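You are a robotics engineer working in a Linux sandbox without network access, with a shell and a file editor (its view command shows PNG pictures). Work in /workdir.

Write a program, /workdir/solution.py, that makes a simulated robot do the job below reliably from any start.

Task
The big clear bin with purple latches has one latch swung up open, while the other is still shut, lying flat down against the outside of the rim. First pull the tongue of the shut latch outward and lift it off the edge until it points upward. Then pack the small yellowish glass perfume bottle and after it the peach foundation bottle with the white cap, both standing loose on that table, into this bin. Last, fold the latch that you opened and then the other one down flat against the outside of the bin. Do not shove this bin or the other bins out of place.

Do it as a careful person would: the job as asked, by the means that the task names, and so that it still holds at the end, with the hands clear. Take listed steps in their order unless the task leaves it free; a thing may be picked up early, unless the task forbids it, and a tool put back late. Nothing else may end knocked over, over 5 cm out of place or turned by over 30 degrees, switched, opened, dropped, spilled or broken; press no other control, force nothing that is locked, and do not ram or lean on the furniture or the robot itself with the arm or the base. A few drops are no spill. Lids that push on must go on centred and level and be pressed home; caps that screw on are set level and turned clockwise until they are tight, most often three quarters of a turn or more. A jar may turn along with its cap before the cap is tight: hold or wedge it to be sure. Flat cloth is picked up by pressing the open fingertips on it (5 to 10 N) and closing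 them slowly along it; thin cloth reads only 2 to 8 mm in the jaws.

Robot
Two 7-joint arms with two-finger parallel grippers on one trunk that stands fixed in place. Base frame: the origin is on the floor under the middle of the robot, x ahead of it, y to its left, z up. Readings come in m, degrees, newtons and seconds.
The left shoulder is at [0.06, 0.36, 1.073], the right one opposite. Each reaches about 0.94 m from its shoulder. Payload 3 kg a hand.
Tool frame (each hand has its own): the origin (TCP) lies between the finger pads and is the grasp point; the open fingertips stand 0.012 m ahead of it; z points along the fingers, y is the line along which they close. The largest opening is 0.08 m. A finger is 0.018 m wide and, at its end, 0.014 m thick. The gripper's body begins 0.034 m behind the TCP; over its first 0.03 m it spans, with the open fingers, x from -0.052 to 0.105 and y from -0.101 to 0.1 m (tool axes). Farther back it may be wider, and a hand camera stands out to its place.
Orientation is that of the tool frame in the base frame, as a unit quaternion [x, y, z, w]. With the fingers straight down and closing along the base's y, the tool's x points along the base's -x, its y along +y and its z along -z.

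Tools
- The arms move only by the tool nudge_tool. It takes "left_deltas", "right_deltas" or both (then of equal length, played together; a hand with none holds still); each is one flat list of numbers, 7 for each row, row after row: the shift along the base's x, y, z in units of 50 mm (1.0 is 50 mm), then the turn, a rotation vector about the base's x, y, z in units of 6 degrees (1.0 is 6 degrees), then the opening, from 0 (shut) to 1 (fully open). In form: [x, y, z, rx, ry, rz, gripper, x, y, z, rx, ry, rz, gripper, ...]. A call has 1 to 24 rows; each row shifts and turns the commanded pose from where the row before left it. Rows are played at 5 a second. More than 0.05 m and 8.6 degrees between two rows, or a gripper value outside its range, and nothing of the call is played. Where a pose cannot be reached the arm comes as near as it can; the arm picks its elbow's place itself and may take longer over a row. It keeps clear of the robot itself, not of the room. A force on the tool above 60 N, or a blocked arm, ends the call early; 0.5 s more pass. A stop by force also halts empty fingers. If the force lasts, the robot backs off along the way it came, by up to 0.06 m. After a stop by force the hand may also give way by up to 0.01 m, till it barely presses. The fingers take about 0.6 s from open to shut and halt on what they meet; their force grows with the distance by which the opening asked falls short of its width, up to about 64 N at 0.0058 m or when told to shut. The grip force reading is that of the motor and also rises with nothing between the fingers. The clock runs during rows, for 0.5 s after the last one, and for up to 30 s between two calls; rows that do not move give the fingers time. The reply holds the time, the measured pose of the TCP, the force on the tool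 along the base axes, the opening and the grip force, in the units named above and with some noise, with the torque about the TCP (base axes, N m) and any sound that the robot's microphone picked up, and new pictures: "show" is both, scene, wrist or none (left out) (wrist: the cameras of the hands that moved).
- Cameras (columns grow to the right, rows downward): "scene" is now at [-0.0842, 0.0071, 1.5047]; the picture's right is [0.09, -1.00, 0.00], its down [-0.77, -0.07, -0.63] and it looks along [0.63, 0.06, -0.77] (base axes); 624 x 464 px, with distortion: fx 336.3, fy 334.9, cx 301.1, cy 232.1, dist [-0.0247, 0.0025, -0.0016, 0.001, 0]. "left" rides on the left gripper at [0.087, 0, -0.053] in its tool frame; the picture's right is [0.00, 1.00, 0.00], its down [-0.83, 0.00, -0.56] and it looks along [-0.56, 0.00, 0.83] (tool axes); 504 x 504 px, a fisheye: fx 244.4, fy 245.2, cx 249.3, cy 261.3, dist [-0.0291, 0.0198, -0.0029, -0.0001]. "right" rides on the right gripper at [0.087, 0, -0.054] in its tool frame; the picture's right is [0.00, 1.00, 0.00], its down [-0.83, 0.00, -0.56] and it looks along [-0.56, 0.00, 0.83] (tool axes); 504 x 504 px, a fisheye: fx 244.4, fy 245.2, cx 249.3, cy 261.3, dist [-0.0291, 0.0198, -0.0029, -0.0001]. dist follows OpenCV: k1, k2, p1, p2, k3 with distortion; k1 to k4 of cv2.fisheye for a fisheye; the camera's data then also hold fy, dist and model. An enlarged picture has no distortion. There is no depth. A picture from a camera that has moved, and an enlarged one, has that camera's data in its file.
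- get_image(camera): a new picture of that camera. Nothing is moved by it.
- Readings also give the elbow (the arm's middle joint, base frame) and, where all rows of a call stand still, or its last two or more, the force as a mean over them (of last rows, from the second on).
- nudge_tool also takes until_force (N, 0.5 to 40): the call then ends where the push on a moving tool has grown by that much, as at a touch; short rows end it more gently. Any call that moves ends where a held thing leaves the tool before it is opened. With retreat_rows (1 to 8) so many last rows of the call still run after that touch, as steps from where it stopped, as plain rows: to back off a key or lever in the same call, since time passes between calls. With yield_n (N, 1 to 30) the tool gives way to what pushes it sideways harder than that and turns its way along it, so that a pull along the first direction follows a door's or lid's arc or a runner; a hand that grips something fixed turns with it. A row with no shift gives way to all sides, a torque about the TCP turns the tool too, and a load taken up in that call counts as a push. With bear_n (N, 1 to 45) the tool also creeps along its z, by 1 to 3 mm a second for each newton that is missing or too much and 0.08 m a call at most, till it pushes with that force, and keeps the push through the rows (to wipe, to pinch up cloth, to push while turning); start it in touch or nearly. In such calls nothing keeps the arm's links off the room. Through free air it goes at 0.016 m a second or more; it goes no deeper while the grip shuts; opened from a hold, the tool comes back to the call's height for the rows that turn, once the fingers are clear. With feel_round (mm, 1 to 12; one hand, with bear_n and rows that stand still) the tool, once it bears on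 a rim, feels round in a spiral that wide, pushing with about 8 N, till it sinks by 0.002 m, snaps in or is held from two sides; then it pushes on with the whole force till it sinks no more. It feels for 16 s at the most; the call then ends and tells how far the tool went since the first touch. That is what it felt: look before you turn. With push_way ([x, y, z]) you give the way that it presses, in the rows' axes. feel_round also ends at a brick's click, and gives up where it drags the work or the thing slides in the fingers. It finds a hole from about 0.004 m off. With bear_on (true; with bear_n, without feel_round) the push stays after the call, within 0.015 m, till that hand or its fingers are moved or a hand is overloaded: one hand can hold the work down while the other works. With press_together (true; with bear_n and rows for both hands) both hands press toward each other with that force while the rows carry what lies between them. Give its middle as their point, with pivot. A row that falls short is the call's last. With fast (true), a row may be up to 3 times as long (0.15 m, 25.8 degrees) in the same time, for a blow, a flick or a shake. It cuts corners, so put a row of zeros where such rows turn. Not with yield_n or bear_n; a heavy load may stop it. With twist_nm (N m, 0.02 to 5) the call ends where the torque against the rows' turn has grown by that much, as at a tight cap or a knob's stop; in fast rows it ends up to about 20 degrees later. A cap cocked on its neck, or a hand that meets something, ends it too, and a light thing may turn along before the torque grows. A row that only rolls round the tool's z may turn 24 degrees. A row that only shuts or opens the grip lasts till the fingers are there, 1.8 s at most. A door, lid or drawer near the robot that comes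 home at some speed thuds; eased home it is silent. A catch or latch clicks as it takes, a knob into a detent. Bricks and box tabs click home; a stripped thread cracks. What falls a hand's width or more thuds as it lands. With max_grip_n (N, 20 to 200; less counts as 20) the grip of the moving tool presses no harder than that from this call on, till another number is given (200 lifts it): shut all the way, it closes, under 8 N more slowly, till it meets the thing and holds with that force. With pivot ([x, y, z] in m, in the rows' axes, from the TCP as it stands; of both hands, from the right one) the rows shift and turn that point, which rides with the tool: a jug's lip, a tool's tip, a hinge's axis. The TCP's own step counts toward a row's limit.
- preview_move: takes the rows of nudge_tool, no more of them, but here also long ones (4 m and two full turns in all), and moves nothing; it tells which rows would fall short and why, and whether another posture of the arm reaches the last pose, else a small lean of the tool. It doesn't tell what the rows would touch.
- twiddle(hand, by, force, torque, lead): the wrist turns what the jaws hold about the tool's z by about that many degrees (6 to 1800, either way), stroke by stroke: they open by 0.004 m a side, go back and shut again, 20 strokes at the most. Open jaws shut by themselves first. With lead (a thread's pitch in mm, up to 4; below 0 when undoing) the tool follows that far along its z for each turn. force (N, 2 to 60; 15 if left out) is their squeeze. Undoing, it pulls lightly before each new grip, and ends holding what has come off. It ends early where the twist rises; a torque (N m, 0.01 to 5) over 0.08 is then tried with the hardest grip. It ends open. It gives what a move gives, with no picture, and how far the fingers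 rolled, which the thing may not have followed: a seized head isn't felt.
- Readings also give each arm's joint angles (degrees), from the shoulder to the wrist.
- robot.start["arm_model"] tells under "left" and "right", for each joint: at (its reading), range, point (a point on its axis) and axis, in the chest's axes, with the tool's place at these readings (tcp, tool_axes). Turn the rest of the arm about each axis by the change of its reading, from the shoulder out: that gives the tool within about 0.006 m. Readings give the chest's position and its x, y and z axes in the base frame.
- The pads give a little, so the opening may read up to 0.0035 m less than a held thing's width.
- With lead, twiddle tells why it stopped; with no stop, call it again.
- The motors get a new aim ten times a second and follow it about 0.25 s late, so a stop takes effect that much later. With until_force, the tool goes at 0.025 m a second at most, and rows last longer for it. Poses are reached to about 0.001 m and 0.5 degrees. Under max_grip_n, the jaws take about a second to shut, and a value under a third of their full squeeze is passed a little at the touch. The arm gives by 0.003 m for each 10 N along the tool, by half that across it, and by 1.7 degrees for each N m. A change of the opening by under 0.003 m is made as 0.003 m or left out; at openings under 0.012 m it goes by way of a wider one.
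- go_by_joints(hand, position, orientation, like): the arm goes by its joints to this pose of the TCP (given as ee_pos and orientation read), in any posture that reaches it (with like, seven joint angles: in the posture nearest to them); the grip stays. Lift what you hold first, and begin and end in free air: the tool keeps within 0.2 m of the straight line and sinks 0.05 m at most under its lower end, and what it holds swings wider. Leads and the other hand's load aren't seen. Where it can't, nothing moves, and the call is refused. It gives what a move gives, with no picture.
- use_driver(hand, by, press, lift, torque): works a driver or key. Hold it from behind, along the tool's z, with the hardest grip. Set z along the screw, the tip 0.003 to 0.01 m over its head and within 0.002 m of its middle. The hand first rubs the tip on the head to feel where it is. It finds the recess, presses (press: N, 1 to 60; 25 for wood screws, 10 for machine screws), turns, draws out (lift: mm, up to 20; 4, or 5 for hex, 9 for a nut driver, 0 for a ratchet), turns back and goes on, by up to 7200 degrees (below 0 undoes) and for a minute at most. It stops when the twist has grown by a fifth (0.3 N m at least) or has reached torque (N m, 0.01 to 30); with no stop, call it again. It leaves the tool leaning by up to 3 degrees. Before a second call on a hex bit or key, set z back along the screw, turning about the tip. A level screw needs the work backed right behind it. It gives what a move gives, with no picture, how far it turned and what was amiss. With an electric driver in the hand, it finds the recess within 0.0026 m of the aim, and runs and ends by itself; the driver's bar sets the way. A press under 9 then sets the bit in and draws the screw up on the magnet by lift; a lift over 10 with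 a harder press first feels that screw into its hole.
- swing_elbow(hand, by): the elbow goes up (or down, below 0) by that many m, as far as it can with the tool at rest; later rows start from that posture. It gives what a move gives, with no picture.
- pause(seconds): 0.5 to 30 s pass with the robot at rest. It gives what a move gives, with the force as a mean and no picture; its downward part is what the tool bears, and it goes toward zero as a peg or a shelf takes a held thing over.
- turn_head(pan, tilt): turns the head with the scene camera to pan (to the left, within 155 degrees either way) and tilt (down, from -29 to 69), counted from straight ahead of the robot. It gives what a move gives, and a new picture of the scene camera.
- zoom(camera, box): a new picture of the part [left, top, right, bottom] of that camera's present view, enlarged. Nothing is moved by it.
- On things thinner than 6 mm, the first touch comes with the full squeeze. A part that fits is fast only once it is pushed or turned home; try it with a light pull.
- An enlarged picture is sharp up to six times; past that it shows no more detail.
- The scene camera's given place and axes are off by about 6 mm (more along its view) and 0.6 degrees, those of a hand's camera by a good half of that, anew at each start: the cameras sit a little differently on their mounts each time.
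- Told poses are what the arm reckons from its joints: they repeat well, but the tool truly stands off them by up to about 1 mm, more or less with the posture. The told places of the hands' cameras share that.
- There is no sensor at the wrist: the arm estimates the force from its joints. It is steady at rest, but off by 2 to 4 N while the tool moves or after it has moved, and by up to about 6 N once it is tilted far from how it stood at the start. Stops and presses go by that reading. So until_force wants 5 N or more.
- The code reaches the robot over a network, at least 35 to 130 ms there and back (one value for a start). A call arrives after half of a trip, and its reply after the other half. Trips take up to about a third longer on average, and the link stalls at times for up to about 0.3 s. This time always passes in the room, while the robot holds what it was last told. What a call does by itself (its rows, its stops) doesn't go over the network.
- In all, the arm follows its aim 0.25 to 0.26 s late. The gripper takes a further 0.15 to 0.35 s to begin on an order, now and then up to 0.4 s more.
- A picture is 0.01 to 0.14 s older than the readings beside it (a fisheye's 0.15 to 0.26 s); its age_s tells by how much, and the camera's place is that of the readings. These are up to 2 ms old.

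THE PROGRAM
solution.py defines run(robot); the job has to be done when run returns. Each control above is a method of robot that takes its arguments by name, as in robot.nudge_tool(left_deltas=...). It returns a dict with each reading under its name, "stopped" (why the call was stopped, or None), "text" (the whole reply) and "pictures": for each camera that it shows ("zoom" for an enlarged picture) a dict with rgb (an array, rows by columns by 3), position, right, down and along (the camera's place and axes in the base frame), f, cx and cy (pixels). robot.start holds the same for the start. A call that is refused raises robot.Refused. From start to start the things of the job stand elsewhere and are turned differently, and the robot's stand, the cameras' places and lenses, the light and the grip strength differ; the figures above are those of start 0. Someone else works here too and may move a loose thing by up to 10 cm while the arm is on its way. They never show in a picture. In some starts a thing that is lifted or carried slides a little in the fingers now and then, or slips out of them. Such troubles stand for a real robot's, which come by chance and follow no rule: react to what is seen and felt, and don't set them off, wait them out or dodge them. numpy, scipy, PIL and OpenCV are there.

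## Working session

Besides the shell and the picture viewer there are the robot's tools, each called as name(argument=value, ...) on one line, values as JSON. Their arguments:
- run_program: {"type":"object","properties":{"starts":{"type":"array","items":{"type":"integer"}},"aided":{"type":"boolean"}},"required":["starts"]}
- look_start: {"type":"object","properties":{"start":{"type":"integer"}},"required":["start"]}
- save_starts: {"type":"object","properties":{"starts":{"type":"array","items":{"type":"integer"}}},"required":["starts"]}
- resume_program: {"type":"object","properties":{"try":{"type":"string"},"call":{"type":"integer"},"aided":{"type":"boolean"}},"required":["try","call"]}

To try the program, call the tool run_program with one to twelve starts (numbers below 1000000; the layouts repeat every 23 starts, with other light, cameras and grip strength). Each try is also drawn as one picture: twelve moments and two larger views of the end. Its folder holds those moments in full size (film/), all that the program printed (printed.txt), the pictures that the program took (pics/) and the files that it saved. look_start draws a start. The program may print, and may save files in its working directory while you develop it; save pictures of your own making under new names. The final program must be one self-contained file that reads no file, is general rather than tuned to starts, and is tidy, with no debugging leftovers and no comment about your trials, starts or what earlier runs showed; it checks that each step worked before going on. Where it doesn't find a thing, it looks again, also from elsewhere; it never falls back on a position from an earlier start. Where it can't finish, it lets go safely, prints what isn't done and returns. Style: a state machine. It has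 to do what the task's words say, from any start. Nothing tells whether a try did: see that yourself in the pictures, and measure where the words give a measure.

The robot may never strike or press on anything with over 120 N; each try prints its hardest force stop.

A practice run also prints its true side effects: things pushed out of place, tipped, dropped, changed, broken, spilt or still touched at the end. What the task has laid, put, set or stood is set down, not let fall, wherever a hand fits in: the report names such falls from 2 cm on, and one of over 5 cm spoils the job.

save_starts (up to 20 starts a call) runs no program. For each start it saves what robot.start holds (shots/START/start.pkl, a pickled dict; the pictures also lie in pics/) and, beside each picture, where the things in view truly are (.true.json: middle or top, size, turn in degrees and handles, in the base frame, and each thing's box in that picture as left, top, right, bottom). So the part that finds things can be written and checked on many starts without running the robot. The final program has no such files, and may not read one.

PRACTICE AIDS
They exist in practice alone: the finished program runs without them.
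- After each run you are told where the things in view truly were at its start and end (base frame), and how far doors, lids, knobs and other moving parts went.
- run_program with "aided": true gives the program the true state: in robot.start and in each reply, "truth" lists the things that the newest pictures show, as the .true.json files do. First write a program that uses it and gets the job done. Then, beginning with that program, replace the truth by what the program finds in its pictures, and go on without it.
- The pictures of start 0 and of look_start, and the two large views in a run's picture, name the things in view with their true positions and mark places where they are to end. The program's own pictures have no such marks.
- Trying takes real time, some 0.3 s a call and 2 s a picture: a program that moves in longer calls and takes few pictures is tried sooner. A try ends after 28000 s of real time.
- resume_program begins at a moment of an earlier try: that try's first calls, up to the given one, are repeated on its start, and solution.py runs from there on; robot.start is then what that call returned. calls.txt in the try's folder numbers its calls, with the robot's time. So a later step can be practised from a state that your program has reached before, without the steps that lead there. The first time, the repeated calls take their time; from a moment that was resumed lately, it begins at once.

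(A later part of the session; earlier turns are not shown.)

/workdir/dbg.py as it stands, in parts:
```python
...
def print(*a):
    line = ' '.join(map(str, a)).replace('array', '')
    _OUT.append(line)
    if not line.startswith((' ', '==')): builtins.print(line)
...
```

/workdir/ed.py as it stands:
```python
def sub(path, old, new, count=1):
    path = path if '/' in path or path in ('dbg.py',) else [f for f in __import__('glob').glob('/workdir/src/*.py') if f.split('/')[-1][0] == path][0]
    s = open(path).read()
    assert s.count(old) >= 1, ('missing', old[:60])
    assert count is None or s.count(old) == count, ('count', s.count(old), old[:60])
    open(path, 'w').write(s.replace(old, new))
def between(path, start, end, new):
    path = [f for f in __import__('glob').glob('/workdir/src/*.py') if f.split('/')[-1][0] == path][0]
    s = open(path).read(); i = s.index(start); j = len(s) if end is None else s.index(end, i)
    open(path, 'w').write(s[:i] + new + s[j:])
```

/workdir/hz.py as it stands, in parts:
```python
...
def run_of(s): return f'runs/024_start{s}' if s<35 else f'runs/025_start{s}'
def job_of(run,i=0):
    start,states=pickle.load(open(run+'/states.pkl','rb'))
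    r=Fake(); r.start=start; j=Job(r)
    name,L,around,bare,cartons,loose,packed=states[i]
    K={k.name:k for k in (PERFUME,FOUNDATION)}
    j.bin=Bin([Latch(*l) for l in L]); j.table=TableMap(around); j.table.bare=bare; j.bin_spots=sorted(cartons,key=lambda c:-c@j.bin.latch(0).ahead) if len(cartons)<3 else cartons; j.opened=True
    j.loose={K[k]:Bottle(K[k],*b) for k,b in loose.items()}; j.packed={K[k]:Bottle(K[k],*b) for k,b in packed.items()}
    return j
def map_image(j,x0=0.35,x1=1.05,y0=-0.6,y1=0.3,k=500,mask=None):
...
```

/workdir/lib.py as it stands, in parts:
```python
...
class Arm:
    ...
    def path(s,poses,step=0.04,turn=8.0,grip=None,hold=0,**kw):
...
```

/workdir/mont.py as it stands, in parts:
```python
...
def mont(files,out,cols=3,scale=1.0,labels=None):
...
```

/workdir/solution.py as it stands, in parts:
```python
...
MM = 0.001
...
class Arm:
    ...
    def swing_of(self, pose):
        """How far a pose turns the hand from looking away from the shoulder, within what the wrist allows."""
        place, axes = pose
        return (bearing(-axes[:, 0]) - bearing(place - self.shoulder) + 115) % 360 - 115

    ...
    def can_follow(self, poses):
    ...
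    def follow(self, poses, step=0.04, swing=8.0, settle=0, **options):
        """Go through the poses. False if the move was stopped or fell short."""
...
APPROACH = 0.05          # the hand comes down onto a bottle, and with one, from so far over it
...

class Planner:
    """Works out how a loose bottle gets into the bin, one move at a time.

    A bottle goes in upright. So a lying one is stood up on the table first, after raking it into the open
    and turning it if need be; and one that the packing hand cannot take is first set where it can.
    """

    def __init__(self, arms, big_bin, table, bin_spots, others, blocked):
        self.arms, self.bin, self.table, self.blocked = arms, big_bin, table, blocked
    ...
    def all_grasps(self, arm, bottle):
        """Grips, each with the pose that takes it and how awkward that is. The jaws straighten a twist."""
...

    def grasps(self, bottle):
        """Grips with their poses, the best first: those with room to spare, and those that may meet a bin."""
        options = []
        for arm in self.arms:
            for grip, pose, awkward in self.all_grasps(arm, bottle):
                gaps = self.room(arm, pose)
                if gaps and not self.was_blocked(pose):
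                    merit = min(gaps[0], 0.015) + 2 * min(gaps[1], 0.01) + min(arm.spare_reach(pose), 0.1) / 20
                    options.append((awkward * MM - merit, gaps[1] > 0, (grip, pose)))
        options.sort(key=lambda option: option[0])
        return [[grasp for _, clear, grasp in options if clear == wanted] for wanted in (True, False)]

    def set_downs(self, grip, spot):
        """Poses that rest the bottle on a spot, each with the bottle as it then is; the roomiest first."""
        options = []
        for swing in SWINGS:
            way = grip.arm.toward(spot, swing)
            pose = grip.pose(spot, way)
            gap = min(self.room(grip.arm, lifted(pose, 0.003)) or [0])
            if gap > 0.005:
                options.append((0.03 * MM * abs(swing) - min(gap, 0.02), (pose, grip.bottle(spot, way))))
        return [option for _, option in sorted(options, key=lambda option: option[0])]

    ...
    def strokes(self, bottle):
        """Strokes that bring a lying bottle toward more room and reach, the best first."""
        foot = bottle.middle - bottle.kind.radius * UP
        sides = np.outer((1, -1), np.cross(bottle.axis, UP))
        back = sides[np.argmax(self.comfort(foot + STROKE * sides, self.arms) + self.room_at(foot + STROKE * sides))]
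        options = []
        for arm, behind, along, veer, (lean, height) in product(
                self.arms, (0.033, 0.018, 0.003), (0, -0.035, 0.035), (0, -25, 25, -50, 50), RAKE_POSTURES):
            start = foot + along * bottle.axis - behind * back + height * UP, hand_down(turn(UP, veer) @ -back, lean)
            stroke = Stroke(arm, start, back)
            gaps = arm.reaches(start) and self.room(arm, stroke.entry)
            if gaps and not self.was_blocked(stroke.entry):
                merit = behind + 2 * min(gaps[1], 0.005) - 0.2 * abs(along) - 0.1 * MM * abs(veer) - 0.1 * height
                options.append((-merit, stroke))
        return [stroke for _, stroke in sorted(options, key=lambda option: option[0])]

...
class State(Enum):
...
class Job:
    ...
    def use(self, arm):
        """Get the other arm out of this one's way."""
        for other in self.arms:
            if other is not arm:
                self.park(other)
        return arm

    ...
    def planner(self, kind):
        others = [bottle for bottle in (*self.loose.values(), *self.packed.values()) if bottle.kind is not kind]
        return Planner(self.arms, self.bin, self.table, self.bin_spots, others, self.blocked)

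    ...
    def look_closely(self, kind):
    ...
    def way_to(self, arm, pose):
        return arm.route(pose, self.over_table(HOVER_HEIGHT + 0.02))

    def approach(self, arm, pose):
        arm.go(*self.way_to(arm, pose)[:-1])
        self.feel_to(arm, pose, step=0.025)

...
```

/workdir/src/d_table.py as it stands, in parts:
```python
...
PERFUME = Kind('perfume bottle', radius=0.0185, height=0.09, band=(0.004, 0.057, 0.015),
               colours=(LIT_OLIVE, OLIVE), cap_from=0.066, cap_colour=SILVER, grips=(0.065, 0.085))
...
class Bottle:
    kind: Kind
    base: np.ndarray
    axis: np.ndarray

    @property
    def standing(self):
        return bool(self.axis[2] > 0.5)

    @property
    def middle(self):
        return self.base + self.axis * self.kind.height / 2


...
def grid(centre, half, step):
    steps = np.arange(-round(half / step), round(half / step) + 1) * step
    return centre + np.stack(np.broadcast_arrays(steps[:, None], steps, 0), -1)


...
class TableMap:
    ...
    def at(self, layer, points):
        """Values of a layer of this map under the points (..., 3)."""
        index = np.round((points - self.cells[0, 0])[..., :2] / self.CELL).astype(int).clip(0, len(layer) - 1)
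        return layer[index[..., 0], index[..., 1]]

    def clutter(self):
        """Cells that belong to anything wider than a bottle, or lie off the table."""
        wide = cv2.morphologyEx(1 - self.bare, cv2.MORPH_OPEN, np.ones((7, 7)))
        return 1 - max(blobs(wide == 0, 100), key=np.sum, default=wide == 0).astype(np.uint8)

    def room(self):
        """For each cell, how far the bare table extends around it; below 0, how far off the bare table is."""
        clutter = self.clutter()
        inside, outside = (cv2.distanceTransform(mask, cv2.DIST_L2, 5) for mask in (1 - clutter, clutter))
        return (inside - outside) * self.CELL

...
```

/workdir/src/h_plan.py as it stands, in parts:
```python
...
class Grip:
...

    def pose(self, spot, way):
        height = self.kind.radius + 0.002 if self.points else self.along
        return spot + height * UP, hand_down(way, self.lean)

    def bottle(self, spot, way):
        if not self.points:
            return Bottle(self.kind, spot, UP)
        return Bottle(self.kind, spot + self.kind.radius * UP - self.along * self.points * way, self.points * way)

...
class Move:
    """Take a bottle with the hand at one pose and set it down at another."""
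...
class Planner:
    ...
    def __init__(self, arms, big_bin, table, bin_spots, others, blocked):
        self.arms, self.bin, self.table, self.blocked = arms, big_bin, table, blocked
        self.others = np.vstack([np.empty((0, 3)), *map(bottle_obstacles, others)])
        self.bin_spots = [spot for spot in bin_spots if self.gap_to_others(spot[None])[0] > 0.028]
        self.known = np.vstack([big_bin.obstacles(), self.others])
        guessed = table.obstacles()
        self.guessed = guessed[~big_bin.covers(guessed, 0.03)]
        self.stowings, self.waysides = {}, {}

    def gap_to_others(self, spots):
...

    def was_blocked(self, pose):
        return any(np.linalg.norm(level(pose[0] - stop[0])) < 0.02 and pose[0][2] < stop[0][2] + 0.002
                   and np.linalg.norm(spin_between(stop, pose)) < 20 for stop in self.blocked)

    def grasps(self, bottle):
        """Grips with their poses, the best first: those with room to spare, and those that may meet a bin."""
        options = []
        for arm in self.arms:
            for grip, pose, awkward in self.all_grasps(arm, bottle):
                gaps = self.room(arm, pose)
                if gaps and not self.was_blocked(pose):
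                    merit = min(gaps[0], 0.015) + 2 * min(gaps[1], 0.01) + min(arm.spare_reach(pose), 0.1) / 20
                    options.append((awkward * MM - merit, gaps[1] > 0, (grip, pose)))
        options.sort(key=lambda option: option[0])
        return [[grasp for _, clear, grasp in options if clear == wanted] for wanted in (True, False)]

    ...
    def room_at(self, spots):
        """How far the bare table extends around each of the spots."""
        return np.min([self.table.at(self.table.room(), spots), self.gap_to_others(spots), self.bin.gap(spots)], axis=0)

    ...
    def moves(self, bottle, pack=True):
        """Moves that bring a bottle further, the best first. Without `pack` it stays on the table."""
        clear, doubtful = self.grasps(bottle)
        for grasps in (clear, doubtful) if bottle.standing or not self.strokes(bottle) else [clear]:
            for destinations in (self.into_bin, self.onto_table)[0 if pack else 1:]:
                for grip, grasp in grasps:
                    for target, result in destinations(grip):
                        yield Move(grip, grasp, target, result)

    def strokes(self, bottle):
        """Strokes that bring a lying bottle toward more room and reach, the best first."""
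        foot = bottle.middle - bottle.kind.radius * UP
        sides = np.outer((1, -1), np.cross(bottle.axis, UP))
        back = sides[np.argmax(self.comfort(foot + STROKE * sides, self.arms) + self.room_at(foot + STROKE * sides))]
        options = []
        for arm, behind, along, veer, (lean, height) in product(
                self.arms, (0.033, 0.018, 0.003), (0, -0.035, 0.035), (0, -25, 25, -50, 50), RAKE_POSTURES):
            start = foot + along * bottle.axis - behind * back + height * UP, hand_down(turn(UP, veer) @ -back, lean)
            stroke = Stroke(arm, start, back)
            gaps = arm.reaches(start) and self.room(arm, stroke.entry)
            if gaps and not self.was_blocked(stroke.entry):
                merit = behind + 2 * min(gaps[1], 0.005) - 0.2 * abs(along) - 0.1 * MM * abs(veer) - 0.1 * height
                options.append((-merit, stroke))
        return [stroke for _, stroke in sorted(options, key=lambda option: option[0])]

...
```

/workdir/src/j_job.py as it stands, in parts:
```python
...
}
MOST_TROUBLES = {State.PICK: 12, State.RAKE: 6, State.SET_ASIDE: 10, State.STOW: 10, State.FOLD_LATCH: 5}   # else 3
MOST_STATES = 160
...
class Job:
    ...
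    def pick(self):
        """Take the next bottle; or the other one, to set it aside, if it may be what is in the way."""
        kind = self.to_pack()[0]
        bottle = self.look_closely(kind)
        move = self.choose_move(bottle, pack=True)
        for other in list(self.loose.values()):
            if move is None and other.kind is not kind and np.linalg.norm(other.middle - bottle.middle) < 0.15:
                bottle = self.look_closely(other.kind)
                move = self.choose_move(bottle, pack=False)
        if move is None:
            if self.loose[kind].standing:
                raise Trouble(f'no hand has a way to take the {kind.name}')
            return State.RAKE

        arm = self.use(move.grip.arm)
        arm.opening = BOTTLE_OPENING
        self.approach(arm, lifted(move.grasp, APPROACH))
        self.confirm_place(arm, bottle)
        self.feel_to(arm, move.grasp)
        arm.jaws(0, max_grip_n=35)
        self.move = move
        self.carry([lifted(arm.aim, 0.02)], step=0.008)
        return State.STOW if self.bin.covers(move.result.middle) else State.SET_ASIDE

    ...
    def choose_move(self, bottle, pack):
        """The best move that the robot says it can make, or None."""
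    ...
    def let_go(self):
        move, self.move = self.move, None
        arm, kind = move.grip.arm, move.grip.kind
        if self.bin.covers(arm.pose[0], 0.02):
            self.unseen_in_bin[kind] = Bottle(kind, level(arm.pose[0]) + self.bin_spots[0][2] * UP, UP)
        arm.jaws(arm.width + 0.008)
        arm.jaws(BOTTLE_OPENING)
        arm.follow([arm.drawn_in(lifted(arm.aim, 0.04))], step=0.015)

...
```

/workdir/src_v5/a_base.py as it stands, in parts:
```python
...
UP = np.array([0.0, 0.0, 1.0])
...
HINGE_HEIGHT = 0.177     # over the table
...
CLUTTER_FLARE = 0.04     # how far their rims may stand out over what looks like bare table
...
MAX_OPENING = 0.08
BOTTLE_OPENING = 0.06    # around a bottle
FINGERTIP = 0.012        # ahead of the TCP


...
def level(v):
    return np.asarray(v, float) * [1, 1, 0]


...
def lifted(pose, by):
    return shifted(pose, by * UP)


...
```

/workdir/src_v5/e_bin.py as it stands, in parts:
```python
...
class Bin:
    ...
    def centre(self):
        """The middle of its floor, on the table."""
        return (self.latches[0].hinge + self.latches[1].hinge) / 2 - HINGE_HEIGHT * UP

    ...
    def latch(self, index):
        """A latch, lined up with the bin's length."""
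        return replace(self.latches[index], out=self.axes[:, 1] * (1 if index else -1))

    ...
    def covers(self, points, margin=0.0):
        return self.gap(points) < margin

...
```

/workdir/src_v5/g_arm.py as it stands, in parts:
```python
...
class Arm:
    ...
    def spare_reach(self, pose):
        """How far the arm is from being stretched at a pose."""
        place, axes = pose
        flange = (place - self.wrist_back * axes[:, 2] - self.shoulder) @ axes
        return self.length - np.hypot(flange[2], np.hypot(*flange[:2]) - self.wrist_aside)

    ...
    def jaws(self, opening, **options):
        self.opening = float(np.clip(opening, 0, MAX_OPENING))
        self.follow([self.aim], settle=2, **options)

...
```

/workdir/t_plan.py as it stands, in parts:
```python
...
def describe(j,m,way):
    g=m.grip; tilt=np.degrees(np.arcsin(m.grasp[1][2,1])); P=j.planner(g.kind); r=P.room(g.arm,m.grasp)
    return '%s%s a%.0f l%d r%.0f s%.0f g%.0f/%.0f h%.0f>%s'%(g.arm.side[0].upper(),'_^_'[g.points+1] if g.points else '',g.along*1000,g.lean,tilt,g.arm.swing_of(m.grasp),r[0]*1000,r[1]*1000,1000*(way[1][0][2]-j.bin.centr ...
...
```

View /workdir/v/a.png

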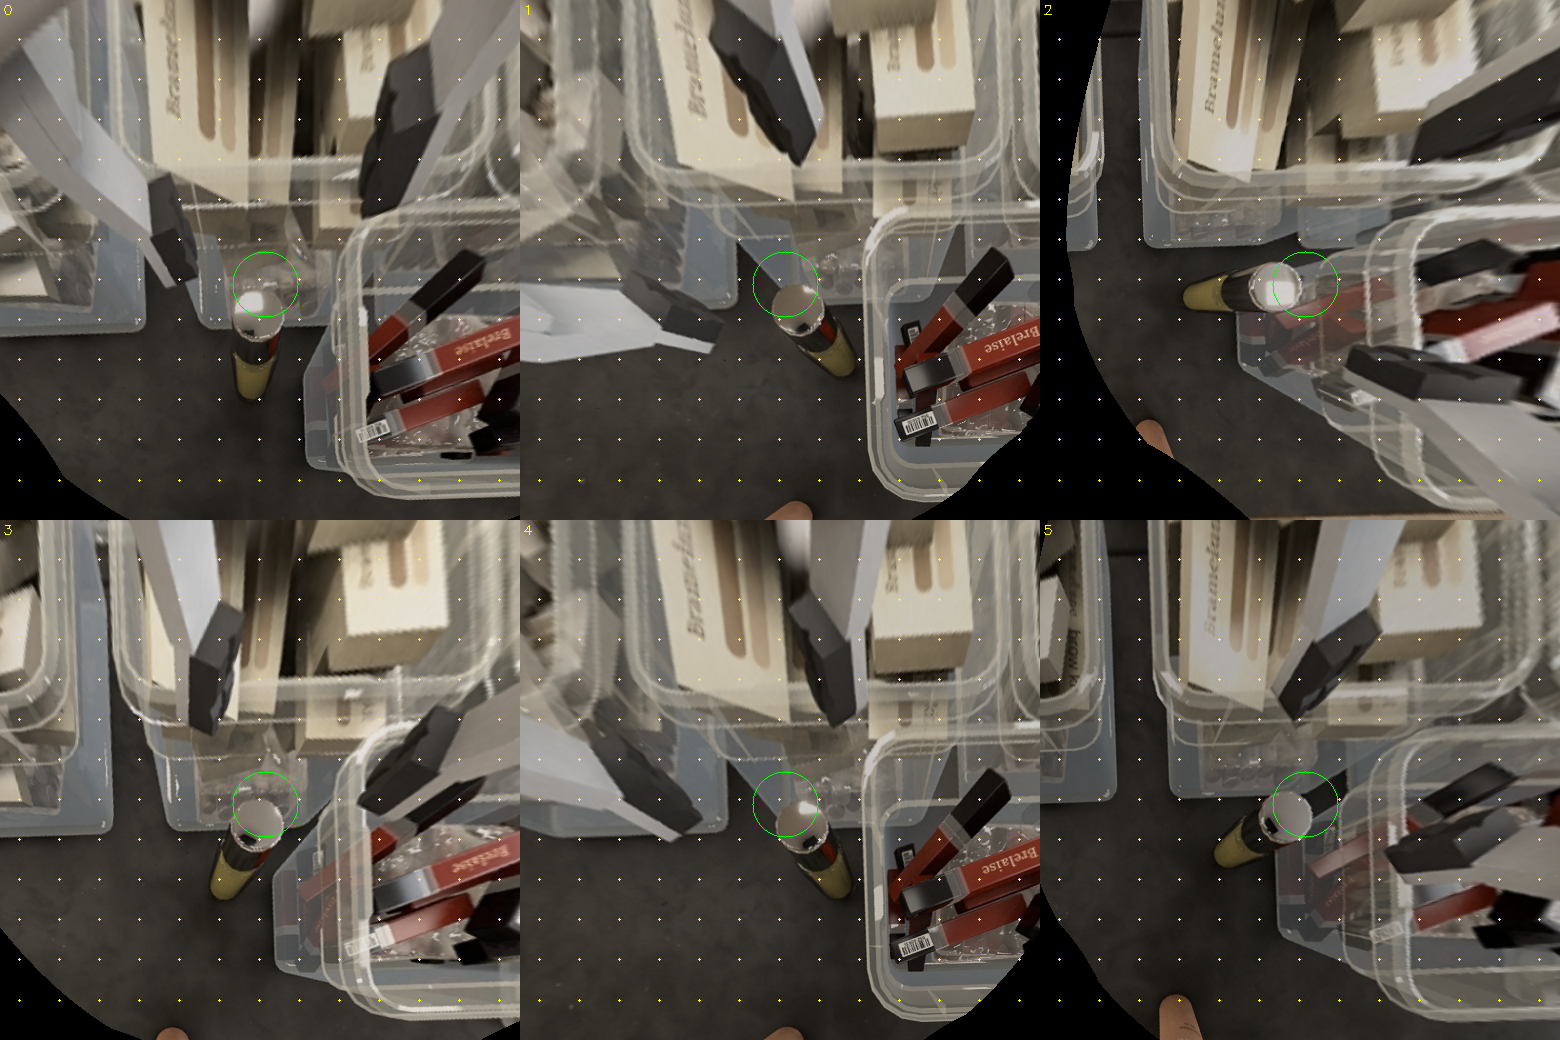

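```bash
cd /workdir && export OMP_NUM_THREADS=1 && cp -r src src_v6 && cat > t_tight.py <<'E'
from t_mc import *
def true_block(j,pose,opening,shape):
    """height over the pose at which a hand with tapered fingers meets rims/contents; None if it gets down"""
    g=opening/2; pts=[]
    for z in np.arange(0.012,-0.035,-0.004):
        t=0.014+(0.012-z)*0.24
        pts+=[(x,s*y,z) for x in (-0.009,0.009) for s in (-1,1) for y in (g,g+t)]
    pts+=[(x,y,-0.034) for x in (-0.02,0.02) for y in np.linspace(-0.1,0.1,11)]
    pts+=[(x,y,-0.046) for x in (-0.052,0.105) for y in (-0.03,0.03)]
    pts=np.array(pts)@pose[1].T+pose[0]; d=shape(pts); h=pts[:,2]-j.bin.centre[2]
    top=np.where(d<-0.05,0.128,np.where(d<0,0.107,0))
    m=(top-h).max(); return m if m>0.001 else None
def one(i):
    rng=np.random.default_rng(i); s=23+i%23
    j=job_of(run_of(s),1 if s<35 and s!=28 else 0); k=PERFUME; j.loose={}
    cl=j.table.clutter().astype(bool); C=j.table.cells[cl&(j.table.room()>-0.1)]; L=j.bin.latch(0)
    C=C[((C-L.hinge)@L.ahead>-0.05)&~j.bin.covers(C,0.03)]
    fine=0.002; G=grid(level(L.at(0.3,0)),0.5,fine); M=np.zeros(G.shape[:2],np.uint8)
    for c in C:
        a,b=np.round((c-G[0,0])[:2]/fine).astype(int); M[max(a-17,0):max(a+4,0),max(b-9,0):max(b+10,0)]=1
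    D=(cv2.distanceTransform(1-M,cv2.DIST_L2,5)-cv2.distanceTransform(M,cv2.DIST_L2,5))*fine
    def shape(p):
        ix=np.round((p-G[0,0])[...,:2]/fine).astype(int).clip(0,len(D)-1); return D[ix[...,0],ix[...,1]]
    for n in range(100000):
        mid=L.at(rng.uniform(0.08,0.6),-HINGE_HEIGHT)+rng.uniform(-0.03,0.2)*L.ahead
        if 0.034<shape(mid)<0.046 and j.table.at(j.table.room(),mid)>0.03 and (i%2 or n>20000 or (shape(mid+0.055*L.out)<0 and shape(mid+0.055*L.ahead)<0)): break
    b=j.loose[k]=Bottle(k,mid,UP); out=[]
    for n in range(12):
        m=j.choose_move(b,True)
        if m is None: out.append('NONE'); n=99; break
        out.append(describe(j,m,[m.grasp,m.grasp]))
        h=true_block(j,m.grasp,getattr(m.grip,'opening',0.06),shape)
        if h is None: break
        j.blocked.append(lifted(m.grasp,h))
    else: n=12
    return n,'%d L%d %s n=%d '%(i,s-23,mid[:2].round(2),n)+' | '.join(out)
if __name__=='__main__':
    with mp.Pool(2) as P: R=P.map(one,range(46),1)
    print(sorted(Counter(r[0] for r in R).items())); print('\n'.join(r[1][:200] for r in R if r[0]>1))
E
time python3 t_tight.py; cat ed.py
```

```text
[(0, 32), (1, 5), (2, 1), (3, 4), (4, 1), (12, 3)]
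2 L2 [ 0.35 -0.81] n=12 R a65 l0 r0 s-30 g30/-22 h65>bin0 | R a65 l24 r-0 s-45 g30/-17 h65>bin0 | R a65 l0 r0 s60 g30/-23 h65>bin0 | R a65 l0 r0 s-75 g30/-23 h65>bin0 | R a65 l0 r0 s105 g30/-23 h65>bi
6 L6 [ 0.8  -0.38] n=12 R a85 l0 r0 s0 g30/-12 h84>154 | R a85 l0 r0 s-30 g30/-12 h84>154 | R a85 l0 r0 s30 g30/-12 h84>154 | R a85 l0 r0 s-60 g30/-12 h84>154 | R a85 l0 r0 s60 g30/-12 h84>154 | R a85
18 L18 [ 0.85 -0.22] n=3 R a65 l40 r-12 s-20 g30/6 h64>171 | R a65 l40 r12 s-40 g30/-3 h64>171 | R a85 l0 r12 s-90 g30/-3 h84>171 | R a85 l12 r12 s-63 g30/-3 h84>171
32 L9 [ 0.77 -0.37] n=4 R a85 l0 r-12 s15 g30/-6 h85>149 | R a85 l0 r-12 s90 g30/-5 h85>149 | R a85 l0 r12 s-90 g30/-5 h85>149 | R a85 l0 r-12 s-15 g30/-6 h85>149 | R a85 l0 r-12 s45 g30/-6 h85>149
38 L15 [ 0.82 -0.4 ] n=12 R a85 l0 r-12 s0 g30/-6 h85>110 | R a85 l0 r-12 s45 g30/-7 h85>110 | R a85 l0 r0 s-30 g30/-11 h85>110 | R a85 l0 r0 s-60 g30/-11 h85>110 | R a85 l0 r0 s75 g30/-11 h85>110 | R
39 L16 [ 0.82 -0.27] n=3 R a85 l0 r-12 s0 g30/-7 h85>211 | R a85 l0 r0 s-30 g30/-11 h85>211 | R a85 l0 r0 s30 g30/-11 h85>211 | R a85 l12 r12 s-108 g30/-4 h85>211
42 L19 [ 0.6  -0.26] n=3 L a65 l12 r0 s0 g30/30 h64>bin0 | L a65 l24 r0 s-30 g30/30 h64>bin0 | L a65 l24 r-0 s30 g30/30 h64>bin0 | L a65 l0 r-12 s75 g30/30 h64>bin0
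44 L21 [ 0.78 -0.34] n=3 R a85 l0 r-12 s0 g30/-7 h85>167 | R a85 l0 r0 s30 g30/-11 h85>167 | R a85 l0 r0 s-30 g30/-11 h85>167 | R a85 l12 r12 s-93 g30/-5 h85>167
45 L22 [ 0.58 -0.06] n=2 L a65 l0 r0 s15 g18/30 h65>bin0 | L a65 l0 r0 s-45 g15/30 h65>bin0 | L a65 l0 r0 s45 g15/30 h65>bin0
def sub(path, old, new, count=1):
    path = path if '/' in path or path in ('dbg.py',) else [f for f in __import__('glob').glob('/workdir/src/*.py') if f.split('/')[-1][0] == path][0]
    s = open(path).read()
    assert s.count(old) >= 1, ('missing', old[:60])
    assert count is None or s.count(old) == count, ('count', s.count(old), old[:60])
    open(path, 'w').write(s.replace(old, new))
def between(path, start, end, new):
    path = [f for f in __import__('glob').glob('/workdir/src/*.py') if f.split('/')[-1][0] == path][0]
    s = open(path).read(); i = s.index(start); j = len(s) if end is None else s.index(end, i)
    open(path, 'w').write(s[:i] + new + s[j:])
real	0m35.012s
user	1m8.151s
sys	0m0.304s
```

```bash
cd /workdir && export OMP_NUM_THREADS=1 && python3 - <<'E'
from ed import *
sub('a',"BOTTLE_OPENING = 0.06    # around a bottle\n","BOTTLE_OPENING = 0.06    # around a bottle\nSNUG_OPENING = 0.048     # around the top of its cap, where room is short\n")
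sub('h','''    def pose(self, spot, way):
        height''','''    @property
    def opening(self):
        return SNUG_OPENING if self.along == self.kind.grips[1] else BOTTLE_OPENING

    def pose(self, spot, way):
        height''')
sub('h','''min(arm.spare_reach(pose), 0.1) / 20
''','''min(arm.spare_reach(pose), 0.1) / 20
                    if gaps[1] <= 0:
                        merit += 2 * min(self.room_behind_fingers(pose), CLUTTER_FLARE)
''')
sub('h','''    def was_blocked(self, pose):''','''    def room_behind_fingers(self, pose):
        backs = np.array(list(product((-0.01, 0.01), (-0.045, 0.045), [-0.02])))
        return self.room_at(pose[0] + backs @ pose[1].T).min()

    def was_blocked(self, pose):''')
sub('h','''        self.stowings, self.waysides = {}, {}
''','''        self.table_room = table.room()
        self.stowings, self.waysides = {}, {}
''')
sub('h',"self.table.at(self.table.room(), spots)","self.table.at(self.table_room, spots)")
between('h',"        for grasps in (clear, doubtful) if","    def strokes",'''        destinations = [self.into_bin, self.onto_table] if pack else [self.onto_table]
        choices = [(grasp, destination) for destination in destinations for grasp in clear]
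        if bottle.standing or not self.strokes(bottle):
            choices += product(doubtful, destinations)
        for (grip, pose), destination in choices:
            for target, result in destination(grip):
                yield Move(grip, pose, target, result)

''')
sub('j','''        arm.opening = BOTTLE_OPENING
        self.approach''','''        arm.opening = move.grip.opening
        self.approach''')
E
sed -i 's/and (i%2 or n>20000/and mid[0]>0.66 and (i%2 or n>20000/' t_tight.py; time python3 t_tight.py
```

```text
[(0, 37), (1, 6), (2, 2), (4, 1)]
10 L10 [ 0.78 -0.38] n=2 R a85 l0 r-12 s90 g30/-6 h85>154 | R a85 l0 r12 s-90 g30/-6 h85>154 | R a85 l0 r-12 s60 g30/-7 h85>154
18 L18 [ 0.85 -0.22] n=2 R a65 l40 r-12 s-20 g30/6 h64>171 | R a65 l40 r12 s-40 g30/-3 h64>171 | R a85 l12 r12 s-63 g30/-3 h84>171
32 L9 [ 0.77 -0.37] n=4 R a85 l0 r-12 s90 g30/-5 h85>149 | R a85 l0 r12 s-90 g30/-5 h85>149 | R a65 l40 r-0 s-60 g30/-8 h65>149 | R a85 l24 r12 s-80 g30/-7 h85>149 | R a85 l0 r-12 s45 g30/-6 h85>149
real	0m27.238s
user	0m52.781s
sys	0m0.180s
```

```bash
cd /workdir && export OMP_NUM_THREADS=1 && python3 - <<'E'
from ed import *
sub('j',"        arm.jaws(BOTTLE_OPENING)\n","        arm.jaws(move.grip.opening)\n")
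sub('j',"State.PICK: 12","State.PICK: 15")
E
python3 t_plan.py; python3 t_mc.py lie 0.22 92; python3 t_mc.py stand 0.6 138; cat > t_blk2.py <<'E'
from t_mc import *
for i in (0,9):
    j=job_of('runs/040_start6918',i); b=j.loose[PERFUME]
    for n in range(6):
        m=j.choose_move(b,True); print(describe(j,m,[m.grasp]*2)); j.blocked.append(lifted(m.grasp,0.01))
    print()
E
python3 t_blk2.py
```

```text
0 1.3s R a65 l12 r0 s0 g30/30 h320>bin0 | R a100 l0 r0 s0 g17/30 h340>bin1
1 1.7s L a65 l24 r0 s105 g16/30 h300>bin0 | L a100 l24 r0 s0 g30/30 h320>bin1
2 1.5s R a65 l0 r12 s-45 g30/1 h300>bin0 | R a100 l0 r0 s0 g30/24 h340>bin1
3 1.9s L a65 l12 r-0 s30 g30/20 h320>bin0 | R a100 l0 r0 s0 g30/30 h149>173 | L a100 l0 r0 s0 g30/19 h340>bin1
4 1.7s L a65 l12 r-0 s0 g30/30 h320>bin0 | R a100 l0 r0 s-45 g30/24 h149>151 | L a100 l0 r0 s0 g30/30 h340>bin1
5 2.1s R a65 l12 r0 s-75 g17/13 h120>150 | L a65 l0 r0 s15 g28/30 h320>bin0 | R a100 l12 r0 s0 g30/30 h149>150 | L a100 l0 r0 s0 g30/30 h340>bin1
6 1.5s L a65 l12 r-0 s0 g30/30 h320>bin0 | L a100 l0 r0 s0 g30/30 h340>bin1
7 1.8s L a65 l0 r0 s0 g30/30 h320>bin0 | L a100 l24 r-0 s0 g30/30 h340>bin1
8 2.3s R a65 l0 r0 s0 g30/30 h120>119 | L a65 l0 r0 s0 g20/30 h320>bin0 | L a100 l12 r-0 s0 g24/30 h340>bin1
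9 2.1s R a65 l40 r0 s-60 g15/18 h240>114 | L a65 l0 r0 s75 g14/30 h320>bin0 | L a100 l0 r0 s0 g30/30 h340>bin1
10 1.6s L a65 l24 r0 s0 g14/30 h320>bin0 | R a100 l0 r0 s0 g30/30 h150>154 | L a100 l0 r0 s0 g30/30 h340>bin1
11 1.9s R a65 l0 r0 s-30 g30/15 h120>177 | L a65 l0 r0 s0 g30/30 h320>bin0 | L a100 l24 r-0 s30 g30/30 h340>bin1
12 2.7s R a65 l0 r0 s0 g30/30 h120>96 | L a65 l0 r0 s105 g14/30 h320>bin0 | R a100 l12 r-0 s-30 g30/14 h150>96 | L a100 l0 r0 s90 g27/30 h340>bin1
13 1.5s L a65 l0 r0 s105 g14/30 h320>bin0 | L a100 l0 r0 s0 g30/30 h340>bin1
14 2.6s R a65 l40 r0 s0 g30/13 h240>132 | L a65 l0 r0 s30 g23/30 h320>bin0 | R a100 l0 r0 s0 g30/30 h150>152 | L a100 l0 r0 s0 g30/30 h340>bin1
15 2.5s R a65 l0 r0 s0 g30/30 h120>110 | L a65 l0 r0 s90 g13/30 h320>bin0 | R a100 l0 r0 s-45 g30/13 h150>110 | L a100 l0 r0 s90 g18/30 h340>bin1
16 1.8s R a65 l0 r0 s-15 g21/30 h120>152 | L a65 l0 r0 s15 g22/30 h320>bin0 | L a100 l0 r0 s0 g30/30 h340>bin1
17 4.3s L_ a25 l20 r0 s68 g18/30 h100>228 | R a65 l45 r-0 s192 g30/30 h107>153 | L a65 l0 r0 s0 g16/30 h320>bin0 | R a100 l0 r0 s0 g30/20 h150>153 | L a100 l0 r0 s0 g30/30 h340>bin1
18 2.1s R a85 l0 r0 s0 g30/-11 h260>152 | L a65 l0 r0 s15 g28/30 h320>bin0 | L a100 l24 r0 s0 g30/30 h340>bin1
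19 2.3s R a65 l0 r0 s0 g30/30 h120>125 | L a65 l0 r0 s0 g15/30 h320>bin0 | R a100 l12 r0 s0 g30/16 h150>142 | L a100 l0 r0 s0 g30/30 h340>bin1
20 2.5s R a65 l24 r0 s-90 g22/6 h240>73 | L a65 l0 r0 s120 g14/30 h320>bin0 | R a100 l0 r0 s0 g30/30 h150>73 | L a100 l0 r0 s120 g19/30 h340>bin1
21 2.2s R a65 l0 r0 s-60 g24/11 h120>146 | L a65 l0 r0 s15 g20/30 h300>bin0 | L a100 l24 r0 s0 g30/30 h340>bin1
22 1.7s L a65 l12 r-0 s0 g16/30 h320>bin0 | R a100 l0 r0 s0 g30/18 h150>151 | L a100 l0 r0 s0 g30/30 h340>bin1
89 92 Counter({3: 44, 2: 22, 4: 20, 1: 3, 5: 2, 6: 1}) rakes 27 max time 9
1 L1 perf out 113 ahead 182 ang 48 xy [ 0.91 -0.03] 0s FAIL
28 L5 foun out 187 ahead 159 ang -89 xy [ 0.9  -0.05] 0s FAIL
58 L12 perf out 68 ahead 157 ang 91 xy [ 0.91 -0.08] 0s FAIL
138 138 Counter({2: 81, 1: 57}) rakes 0 max time 1

R a85 l0 r-12 s75 g30/-7 h85>153
R a85 l0 r12 s-105 g30/-7 h85>153
R a85 l0 r0 s-75 g30/-11 h85>153
R a85 l0 r0 s105 g30/-11 h85>153
R a85 l24 r12 s-80 g28/-8 h85>153
R a65 l40 r-12 s-50 g27/-11 h65>153

R a85 l12 r12 s-93 g30/-5 h85>153
R a85 l0 r0 s75 g30/-11 h85>153
R a85 l0 r0 s-105 g30/-11 h85>153
R a65 l40 r-12 s-50 g25/-14 h65>153
R a85 l24 r12 s-110 g30/-12 h85>153
R a85 l0 r0 s-75 g30/-11 h85>153
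```

```bash
cd /workdir && export OMP_NUM_THREADS=1 && cat > t_m.py <<'E'
from t_mc import *
import glob
R=[r for r in sorted(glob.glob('runs/*_start*')) if int(r.split('start')[1])%23==18 and os.path.exists(r+'/states.pkl')]
ims=[];names=[]
for r in R:
    for i in (0,1):
        j=job_of(r,i); ims.append(map_image(j,0.65,1.0,-0.5,-0.1,900)[0]); names.append(r[5:]+' %d'%i)
        j.loose[PERFUME]=b=Bottle(PERFUME,np.array([0.836,-0.3,j.bin.centre[2]]),UP) if i else j.loose[PERFUME]; out=[]
        for n in range(3):
            m=j.choose_move(b,True); out.append(describe(j,m,[m.grasp]*2)); j.blocked.append(lifted(m.grasp,0.01))
        print(r,i,b.base,' | '.join(out))
mont(ims,'v/a.png',4,1.0,names)
E
sed -i '1a import os' t_m.py; python3 t_m.py
```

```text
runs/025_start41 0 [ 0.84 -0.3   0.75] R a85 l0 r0 s0 g30/-11 h85>152 | R a85 l0 r0 s-30 g30/-11 h85>152 | R a65 l24 r-0 s-45 g30/-23 h65>152
runs/025_start41 1 [ 0.84 -0.3   0.75] R a85 l12 r12 s-93 g30/-5 h85>151 | R a85 l0 r0 s90 g30/-11 h85>151 | R a65 l40 r-12 s-50 g26/-11 h65>151
runs/026_start41 0 [ 0.84 -0.3   0.74] R a85 l0 r0 s0 g30/-11 h84>153 | R a85 l0 r0 s-30 g30/-11 h84>153 | R a85 l24 r0 s-45 g28/-18 h84>153Traceback (most recent call last):
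  File "/workdir/t_m.py", line 8, in <module>
    j=job_of(r,i); ims.append(map_image(j,0.65,1.0,-0.5,-0.1,900)[0]); names.append(r[5:]+' %d'%i)
  File "/workdir/hz.py", line 11, in job_of
    name,L,around,bare,cartons,loose,packed=states[i]
                                            ~~~~~~^^^
IndexError: list index out of range
```

View /workdir/v/a.png

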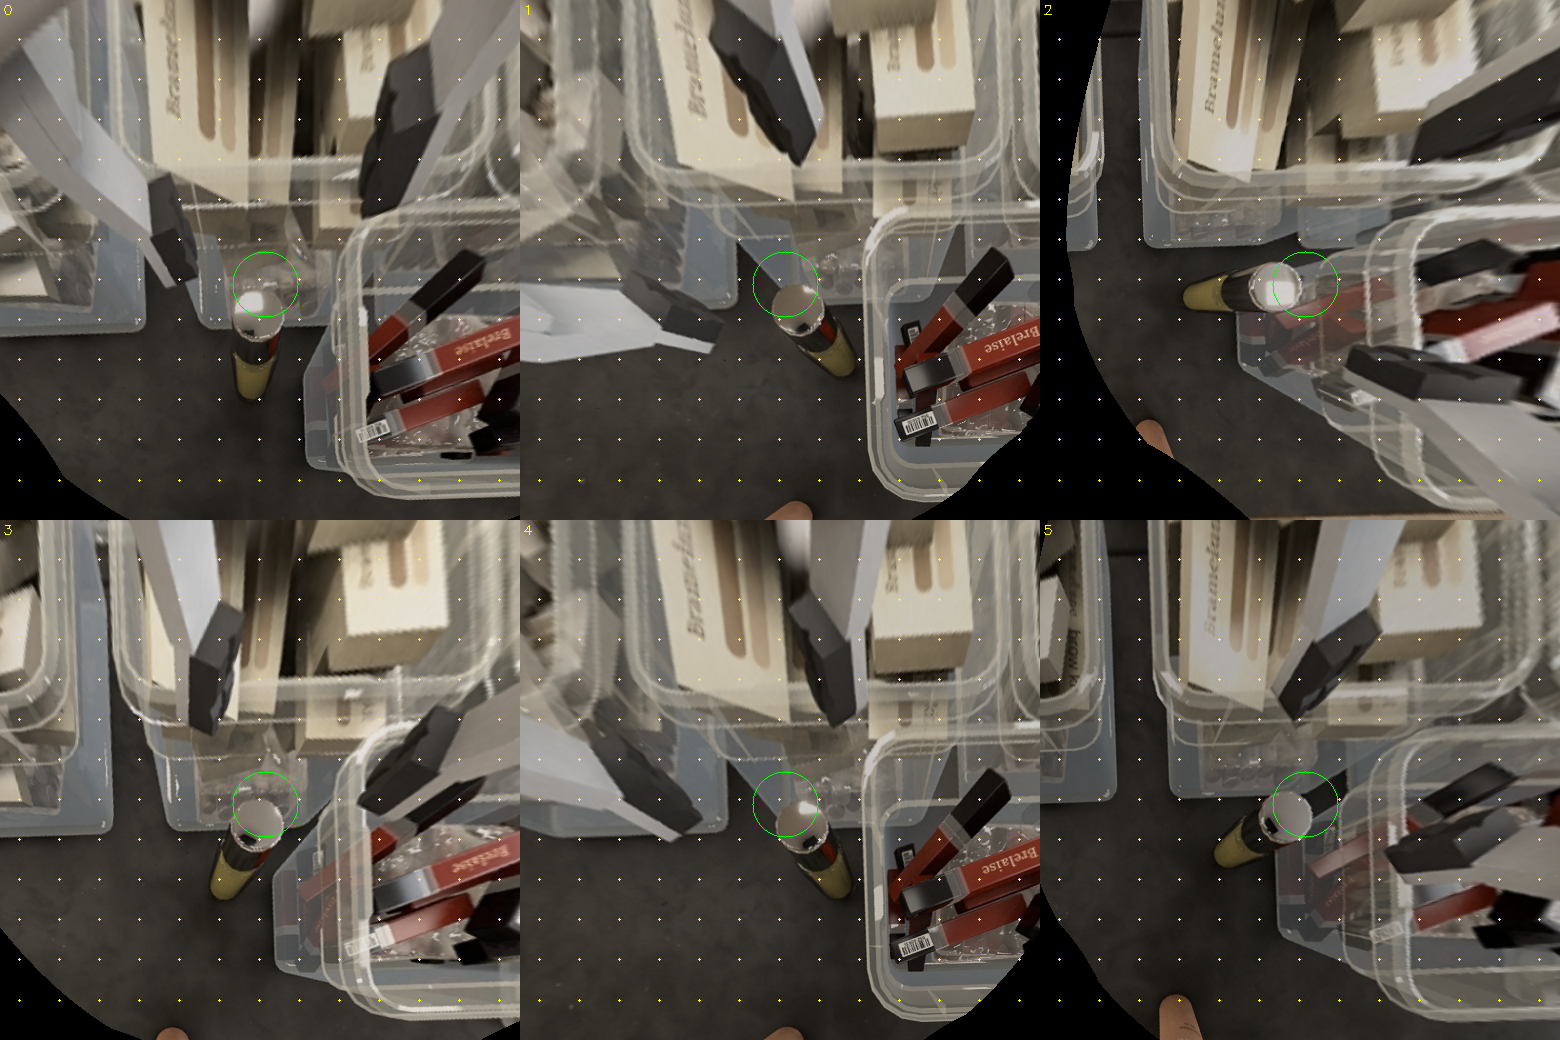

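```bash
cd /workdir && cat > probe.py <<'E'

def _next(self): return State.FIND_CARTONS
Job.next_step = _next
def _pick(self):
    bottle = self.look_closely(PERFUME); P = self.planner(PERFUME); arm = self.use(self.arms[1])
    rank = P.grasps(bottle); rank = rank[0] + rank[1]
    todo = [(i, g, p) for i, (g, p) in enumerate(rank) if g.arm is arm and (i < 12 or g.along > 0.08 and g.lean == 0 and abs(p[1][2, 1]) < 0.05)]
    todo.sort(key=lambda t: arm.swing_of(t[2]))
    for i, g, p in todo:
        if not arm.can_follow([*self.way_to(arm, lifted(p, APPROACH)), p]): print('rank', i, 'cannot'); continue
        arm.opening = g.opening
        try: self.approach(arm, lifted(p, APPROACH))
        except Trouble: print('rank', i, 'approach blocked'); continue
        ok = arm.follow([p], step=0.005, settle=2, until_force=9)
        print('rank', i, 'a%.0f l%d r%.0f s%.0f' % (g.along * 1000, g.lean, np.degrees(np.arcsin(p[1][2, 1])), arm.swing_of(p)), ok, (1000 * (arm.pose[0] - p[0])).round(0), 'rb %.0f' % (1000 * P.room_behind_fingers(p)))
        arm.follow([lifted(arm.aim, 0.05)], step=0.015)
    return State.DONE
Job.pick = _pick
E
cat src/*.py dbg.py probe.py > solution.py
```

```text
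(no output)
```

run_program(starts=[6918], aided=true)

```text
start 6918: the program ran to its end; ended at 447 s after 227 calls; force stops 0; side effects: none; picture: runs/041_start6918/film.png
truly, at the start (base frame, m): purple bin latch middle [0.722, 0.104, 0.914], turned to 0.0 degrees (shut 0.0, open 180.0); slim perfume bottle middle [0.836, -0.3, 0.791], turned -16.0 degrees; brow kit bin middle [0.718, 0.292, 0.836], turned 1.0 degrees; peach foundation bottle middle [0.671, -0.248, 0.805], turned 68.0 degrees; purple bin latch middle [0.713, 0.48, 0.931], turned to 180.0 degrees (shut 0.0, open 180.0); brick lipstick middle [0.78, -0.398, 0.82], turned 87.0 degrees; brick lipstick middle [0.807, -0.403, 0.835], turned 21.0 degrees
truly, at the end (base frame, m): purple bin latch middle [0.722, 0.104, 0.914], turned to 0.0 degrees (shut 0.0, open 180.0); slim perfume bottle middle [0.836, -0.3, 0.791], turned -16.0 degrees; brow kit bin middle [0.718, 0.292, 0.836], turned 1.0 degrees; peach foundation bottle middle [0.671, -0.248, 0.805], turned 68.0 degrees; purple bin latch middle [0.713, 0.48, 0.931], turned to 180.0 degrees (shut 0.0, open 180.0); wand concealer bag middle [0.363, 0.754, 0.84], turned 165.0 degrees; wand concealer bag middle [0.402, 0.855, 0.896], turned 0.0 degrees; wand concealer bag middle [0.524, 0.776, 0.903], turned -23.0 degrees; wand concealer bag middle [0.487, 0.755, 0.847], turned 1.0 degrees; lip balm bag middle [0.226, 0.701, 0.793], turned -178.0 degrees; wand concealer bag middle [0.374, 0.878, 0.862], turned 176.0 degrees
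truly, parts that move: purple bin latch turns from 0 (shut) to 180 (open) degrees: 0 at the start, 0 to 0 on the way, 0 at the end; purple bin latch turns from 0 (shut) to 180 (open) degrees: 180 at the start, 180 to 180 on the way, 180 at the end
rank 183 a85 l0 r0 s-105 True [-1. -1.  2.] rb -30
rank 181 a85 l0 r0 s-90 True [-0. -1.  2.] rb -30
rank 133 a85 l0 r0 s-75 True [-1. -0.  2.] rb -20
rank 21 a85 l0 r0 s-60 True [-1. -1.  2.] rb 10
rank 0 a85 l0 r0 s-45 True [-1.  1.  4.] rb 20
rank 5 a85 l12 r-0 s-45 True [-1. -1.  2.] rb 20
rank 7 a65 l0 r0 s-45 False [-0.  0. 21.] rb 20
rank 9 a65 l12 r-0 s-45 False [-1. -1. 12.] rb 20
rank 4 a65 l24 r-12 s-40 False [ 1.  0. 26.] rb 30
rank 10 a85 l24 r-12 s-40 False [1. 0. 6.] rb 30
rank 2 a85 l40 r-12 s-35 True [-0. -1.  1.] rb 30
rank 3 a85 l12 r0 s-30 True [-0. -0.  1.] rb 20
rank 8 a65 l12 r0 s-30 False [-0.  1. 18.] rb 20
rank 17 a85 l0 r0 s-30 True [ 0. -1.  0.] rb 10
rank 6 a85 l40 r-12 s-20 True [ 0. -1.  1.] rb 30
rank 15 a85 l0 r0 s-15 True [ 0. -0.  3.] rb 10
rank 13 a85 l0 r0 s0 True [ 0. -1.  2.] rb 10
rank 110 a85 l0 r0 s15 True [ 0. -1.  2.] rb -10
rank 130 a85 l0 r0 s30 True [ 0. -1.  2.] rb -20
rank 175 a85 l0 r0 s45 True [-0. -1.  2.] rb -30
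rank 178 a85 l0 r0 s60 True [-0. -1.  2.] rb -30
rank 179 a85 l0 r0 s75 True [ 1. -0.  6.] rb -30
rank 182 a85 l0 r0 s90 True [ 0. -1.  4.] rb -30
rank 134 a85 l0 r0 s105 True [ 0. -1.  4.] rb -20
rank 25 a85 l0 r0 s120 True [ 0. -1.  4.] rb 10
rank 1 a85 l0 r0 s135 True [ 0. -1.  4.] rb 20
rank 11 a65 l0 r0 s135 False [ 1. -1.  9.] rb 20
rank 28 a85 l0 r0 s150 True [-0. -0.  0.] rb 10
Done.
```

```bash
cd /workdir && export OMP_NUM_THREADS=1 && python3 - <<'E'
from ed import *
between('h',"    def grasps(self, bottle):","    def set_downs",'''    def grasps(self, bottle):
        """Grips with their poses, the best first: those with room to spare, and those that may meet a bin."""
        clear, doubtful = [], []
        for arm in self.arms:
            for grip, pose, awkward in self.all_grasps(arm, bottle):
                gaps = self.room(arm, pose)
                if not gaps or self.was_blocked(pose):
                    continue
                merit = min(gaps[0], 0.015) + 2 * min(gaps[1], 0.01) + min(arm.spare_reach(pose), 0.1) / 20
                cost = awkward * MM - merit
                if gaps[1] > 0:
                    clear.append((cost, (grip, pose)))
                else:
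                    doubtful.append(((grip.opening, cost - self.room_behind_fingers(pose)), (grip, pose)))
        return cheapest_first(clear), cheapest_first(doubtful)

''')
sub('h',"return self.room_at(pose[0] + backs @ pose[1].T).min()","return self.room_at(pose[0] + backs @ pose[1].T).min(initial=CLUTTER_FLARE)")
sub('h',"        return [option for _, option in sorted(options, key=lambda option: option[0])]","        return cheapest_first(options)")
sub('h',"        return [stroke for _, stroke in sorted(options, key=lambda option: option[0])]","        return cheapest_first(options)")
sub('h','''class Planner:''','''def cheapest_first(options):
    """The things from pairs of cost and thing, in the order of their costs."""
    return [thing for _, thing in sorted(options, key=lambda option: option[0])]


class Planner:''')
E
python3 t_tight.py; python3 t_blk2.py; python3 t_mc.py stand 0.6 138; cat src/*.py > solution.py; python3 lint.py; cat src/*.py dbg.py > solution.py
```

```text
[(0, 40), (1, 4), (2, 2)]
10 L10 [ 0.78 -0.38] n=2 R a85 l0 r-12 s90 g30/-6 h85>154 | R a85 l0 r12 s-90 g30/-6 h85>154 | R a85 l0 r-12 s60 g30/-7 h85>154
32 L9 [ 0.77 -0.37] n=2 R a85 l0 r-12 s90 g30/-5 h85>149 | R a85 l0 r12 s-90 g30/-5 h85>149 | R a85 l0 r-12 s45 g30/-6 h85>149
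R a85 l0 r-12 s75 g30/-7 h85>153
R a85 l0 r12 s-105 g30/-7 h85>153
R a85 l0 r0 s-75 g30/-11 h85>153
R a85 l0 r0 s105 g30/-11 h85>153
R a85 l0 r-12 s45 g30/-7 h85>153
R a85 l24 r12 s-80 g28/-8 h85>153

R a85 l12 r12 s-93 g30/-5 h85>153
R a85 l0 r0 s75 g30/-11 h85>153
R a85 l0 r0 s-105 g30/-11 h85>153
R a85 l0 r0 s-75 g30/-11 h85>153
R a85 l0 r0 s105 g30/-11 h85>153
R a85 l0 r-12 s0 g30/-7 h85>153

138 138 Counter({2: 82, 1: 56}) rakes 0 max time 1

1653 lines
```

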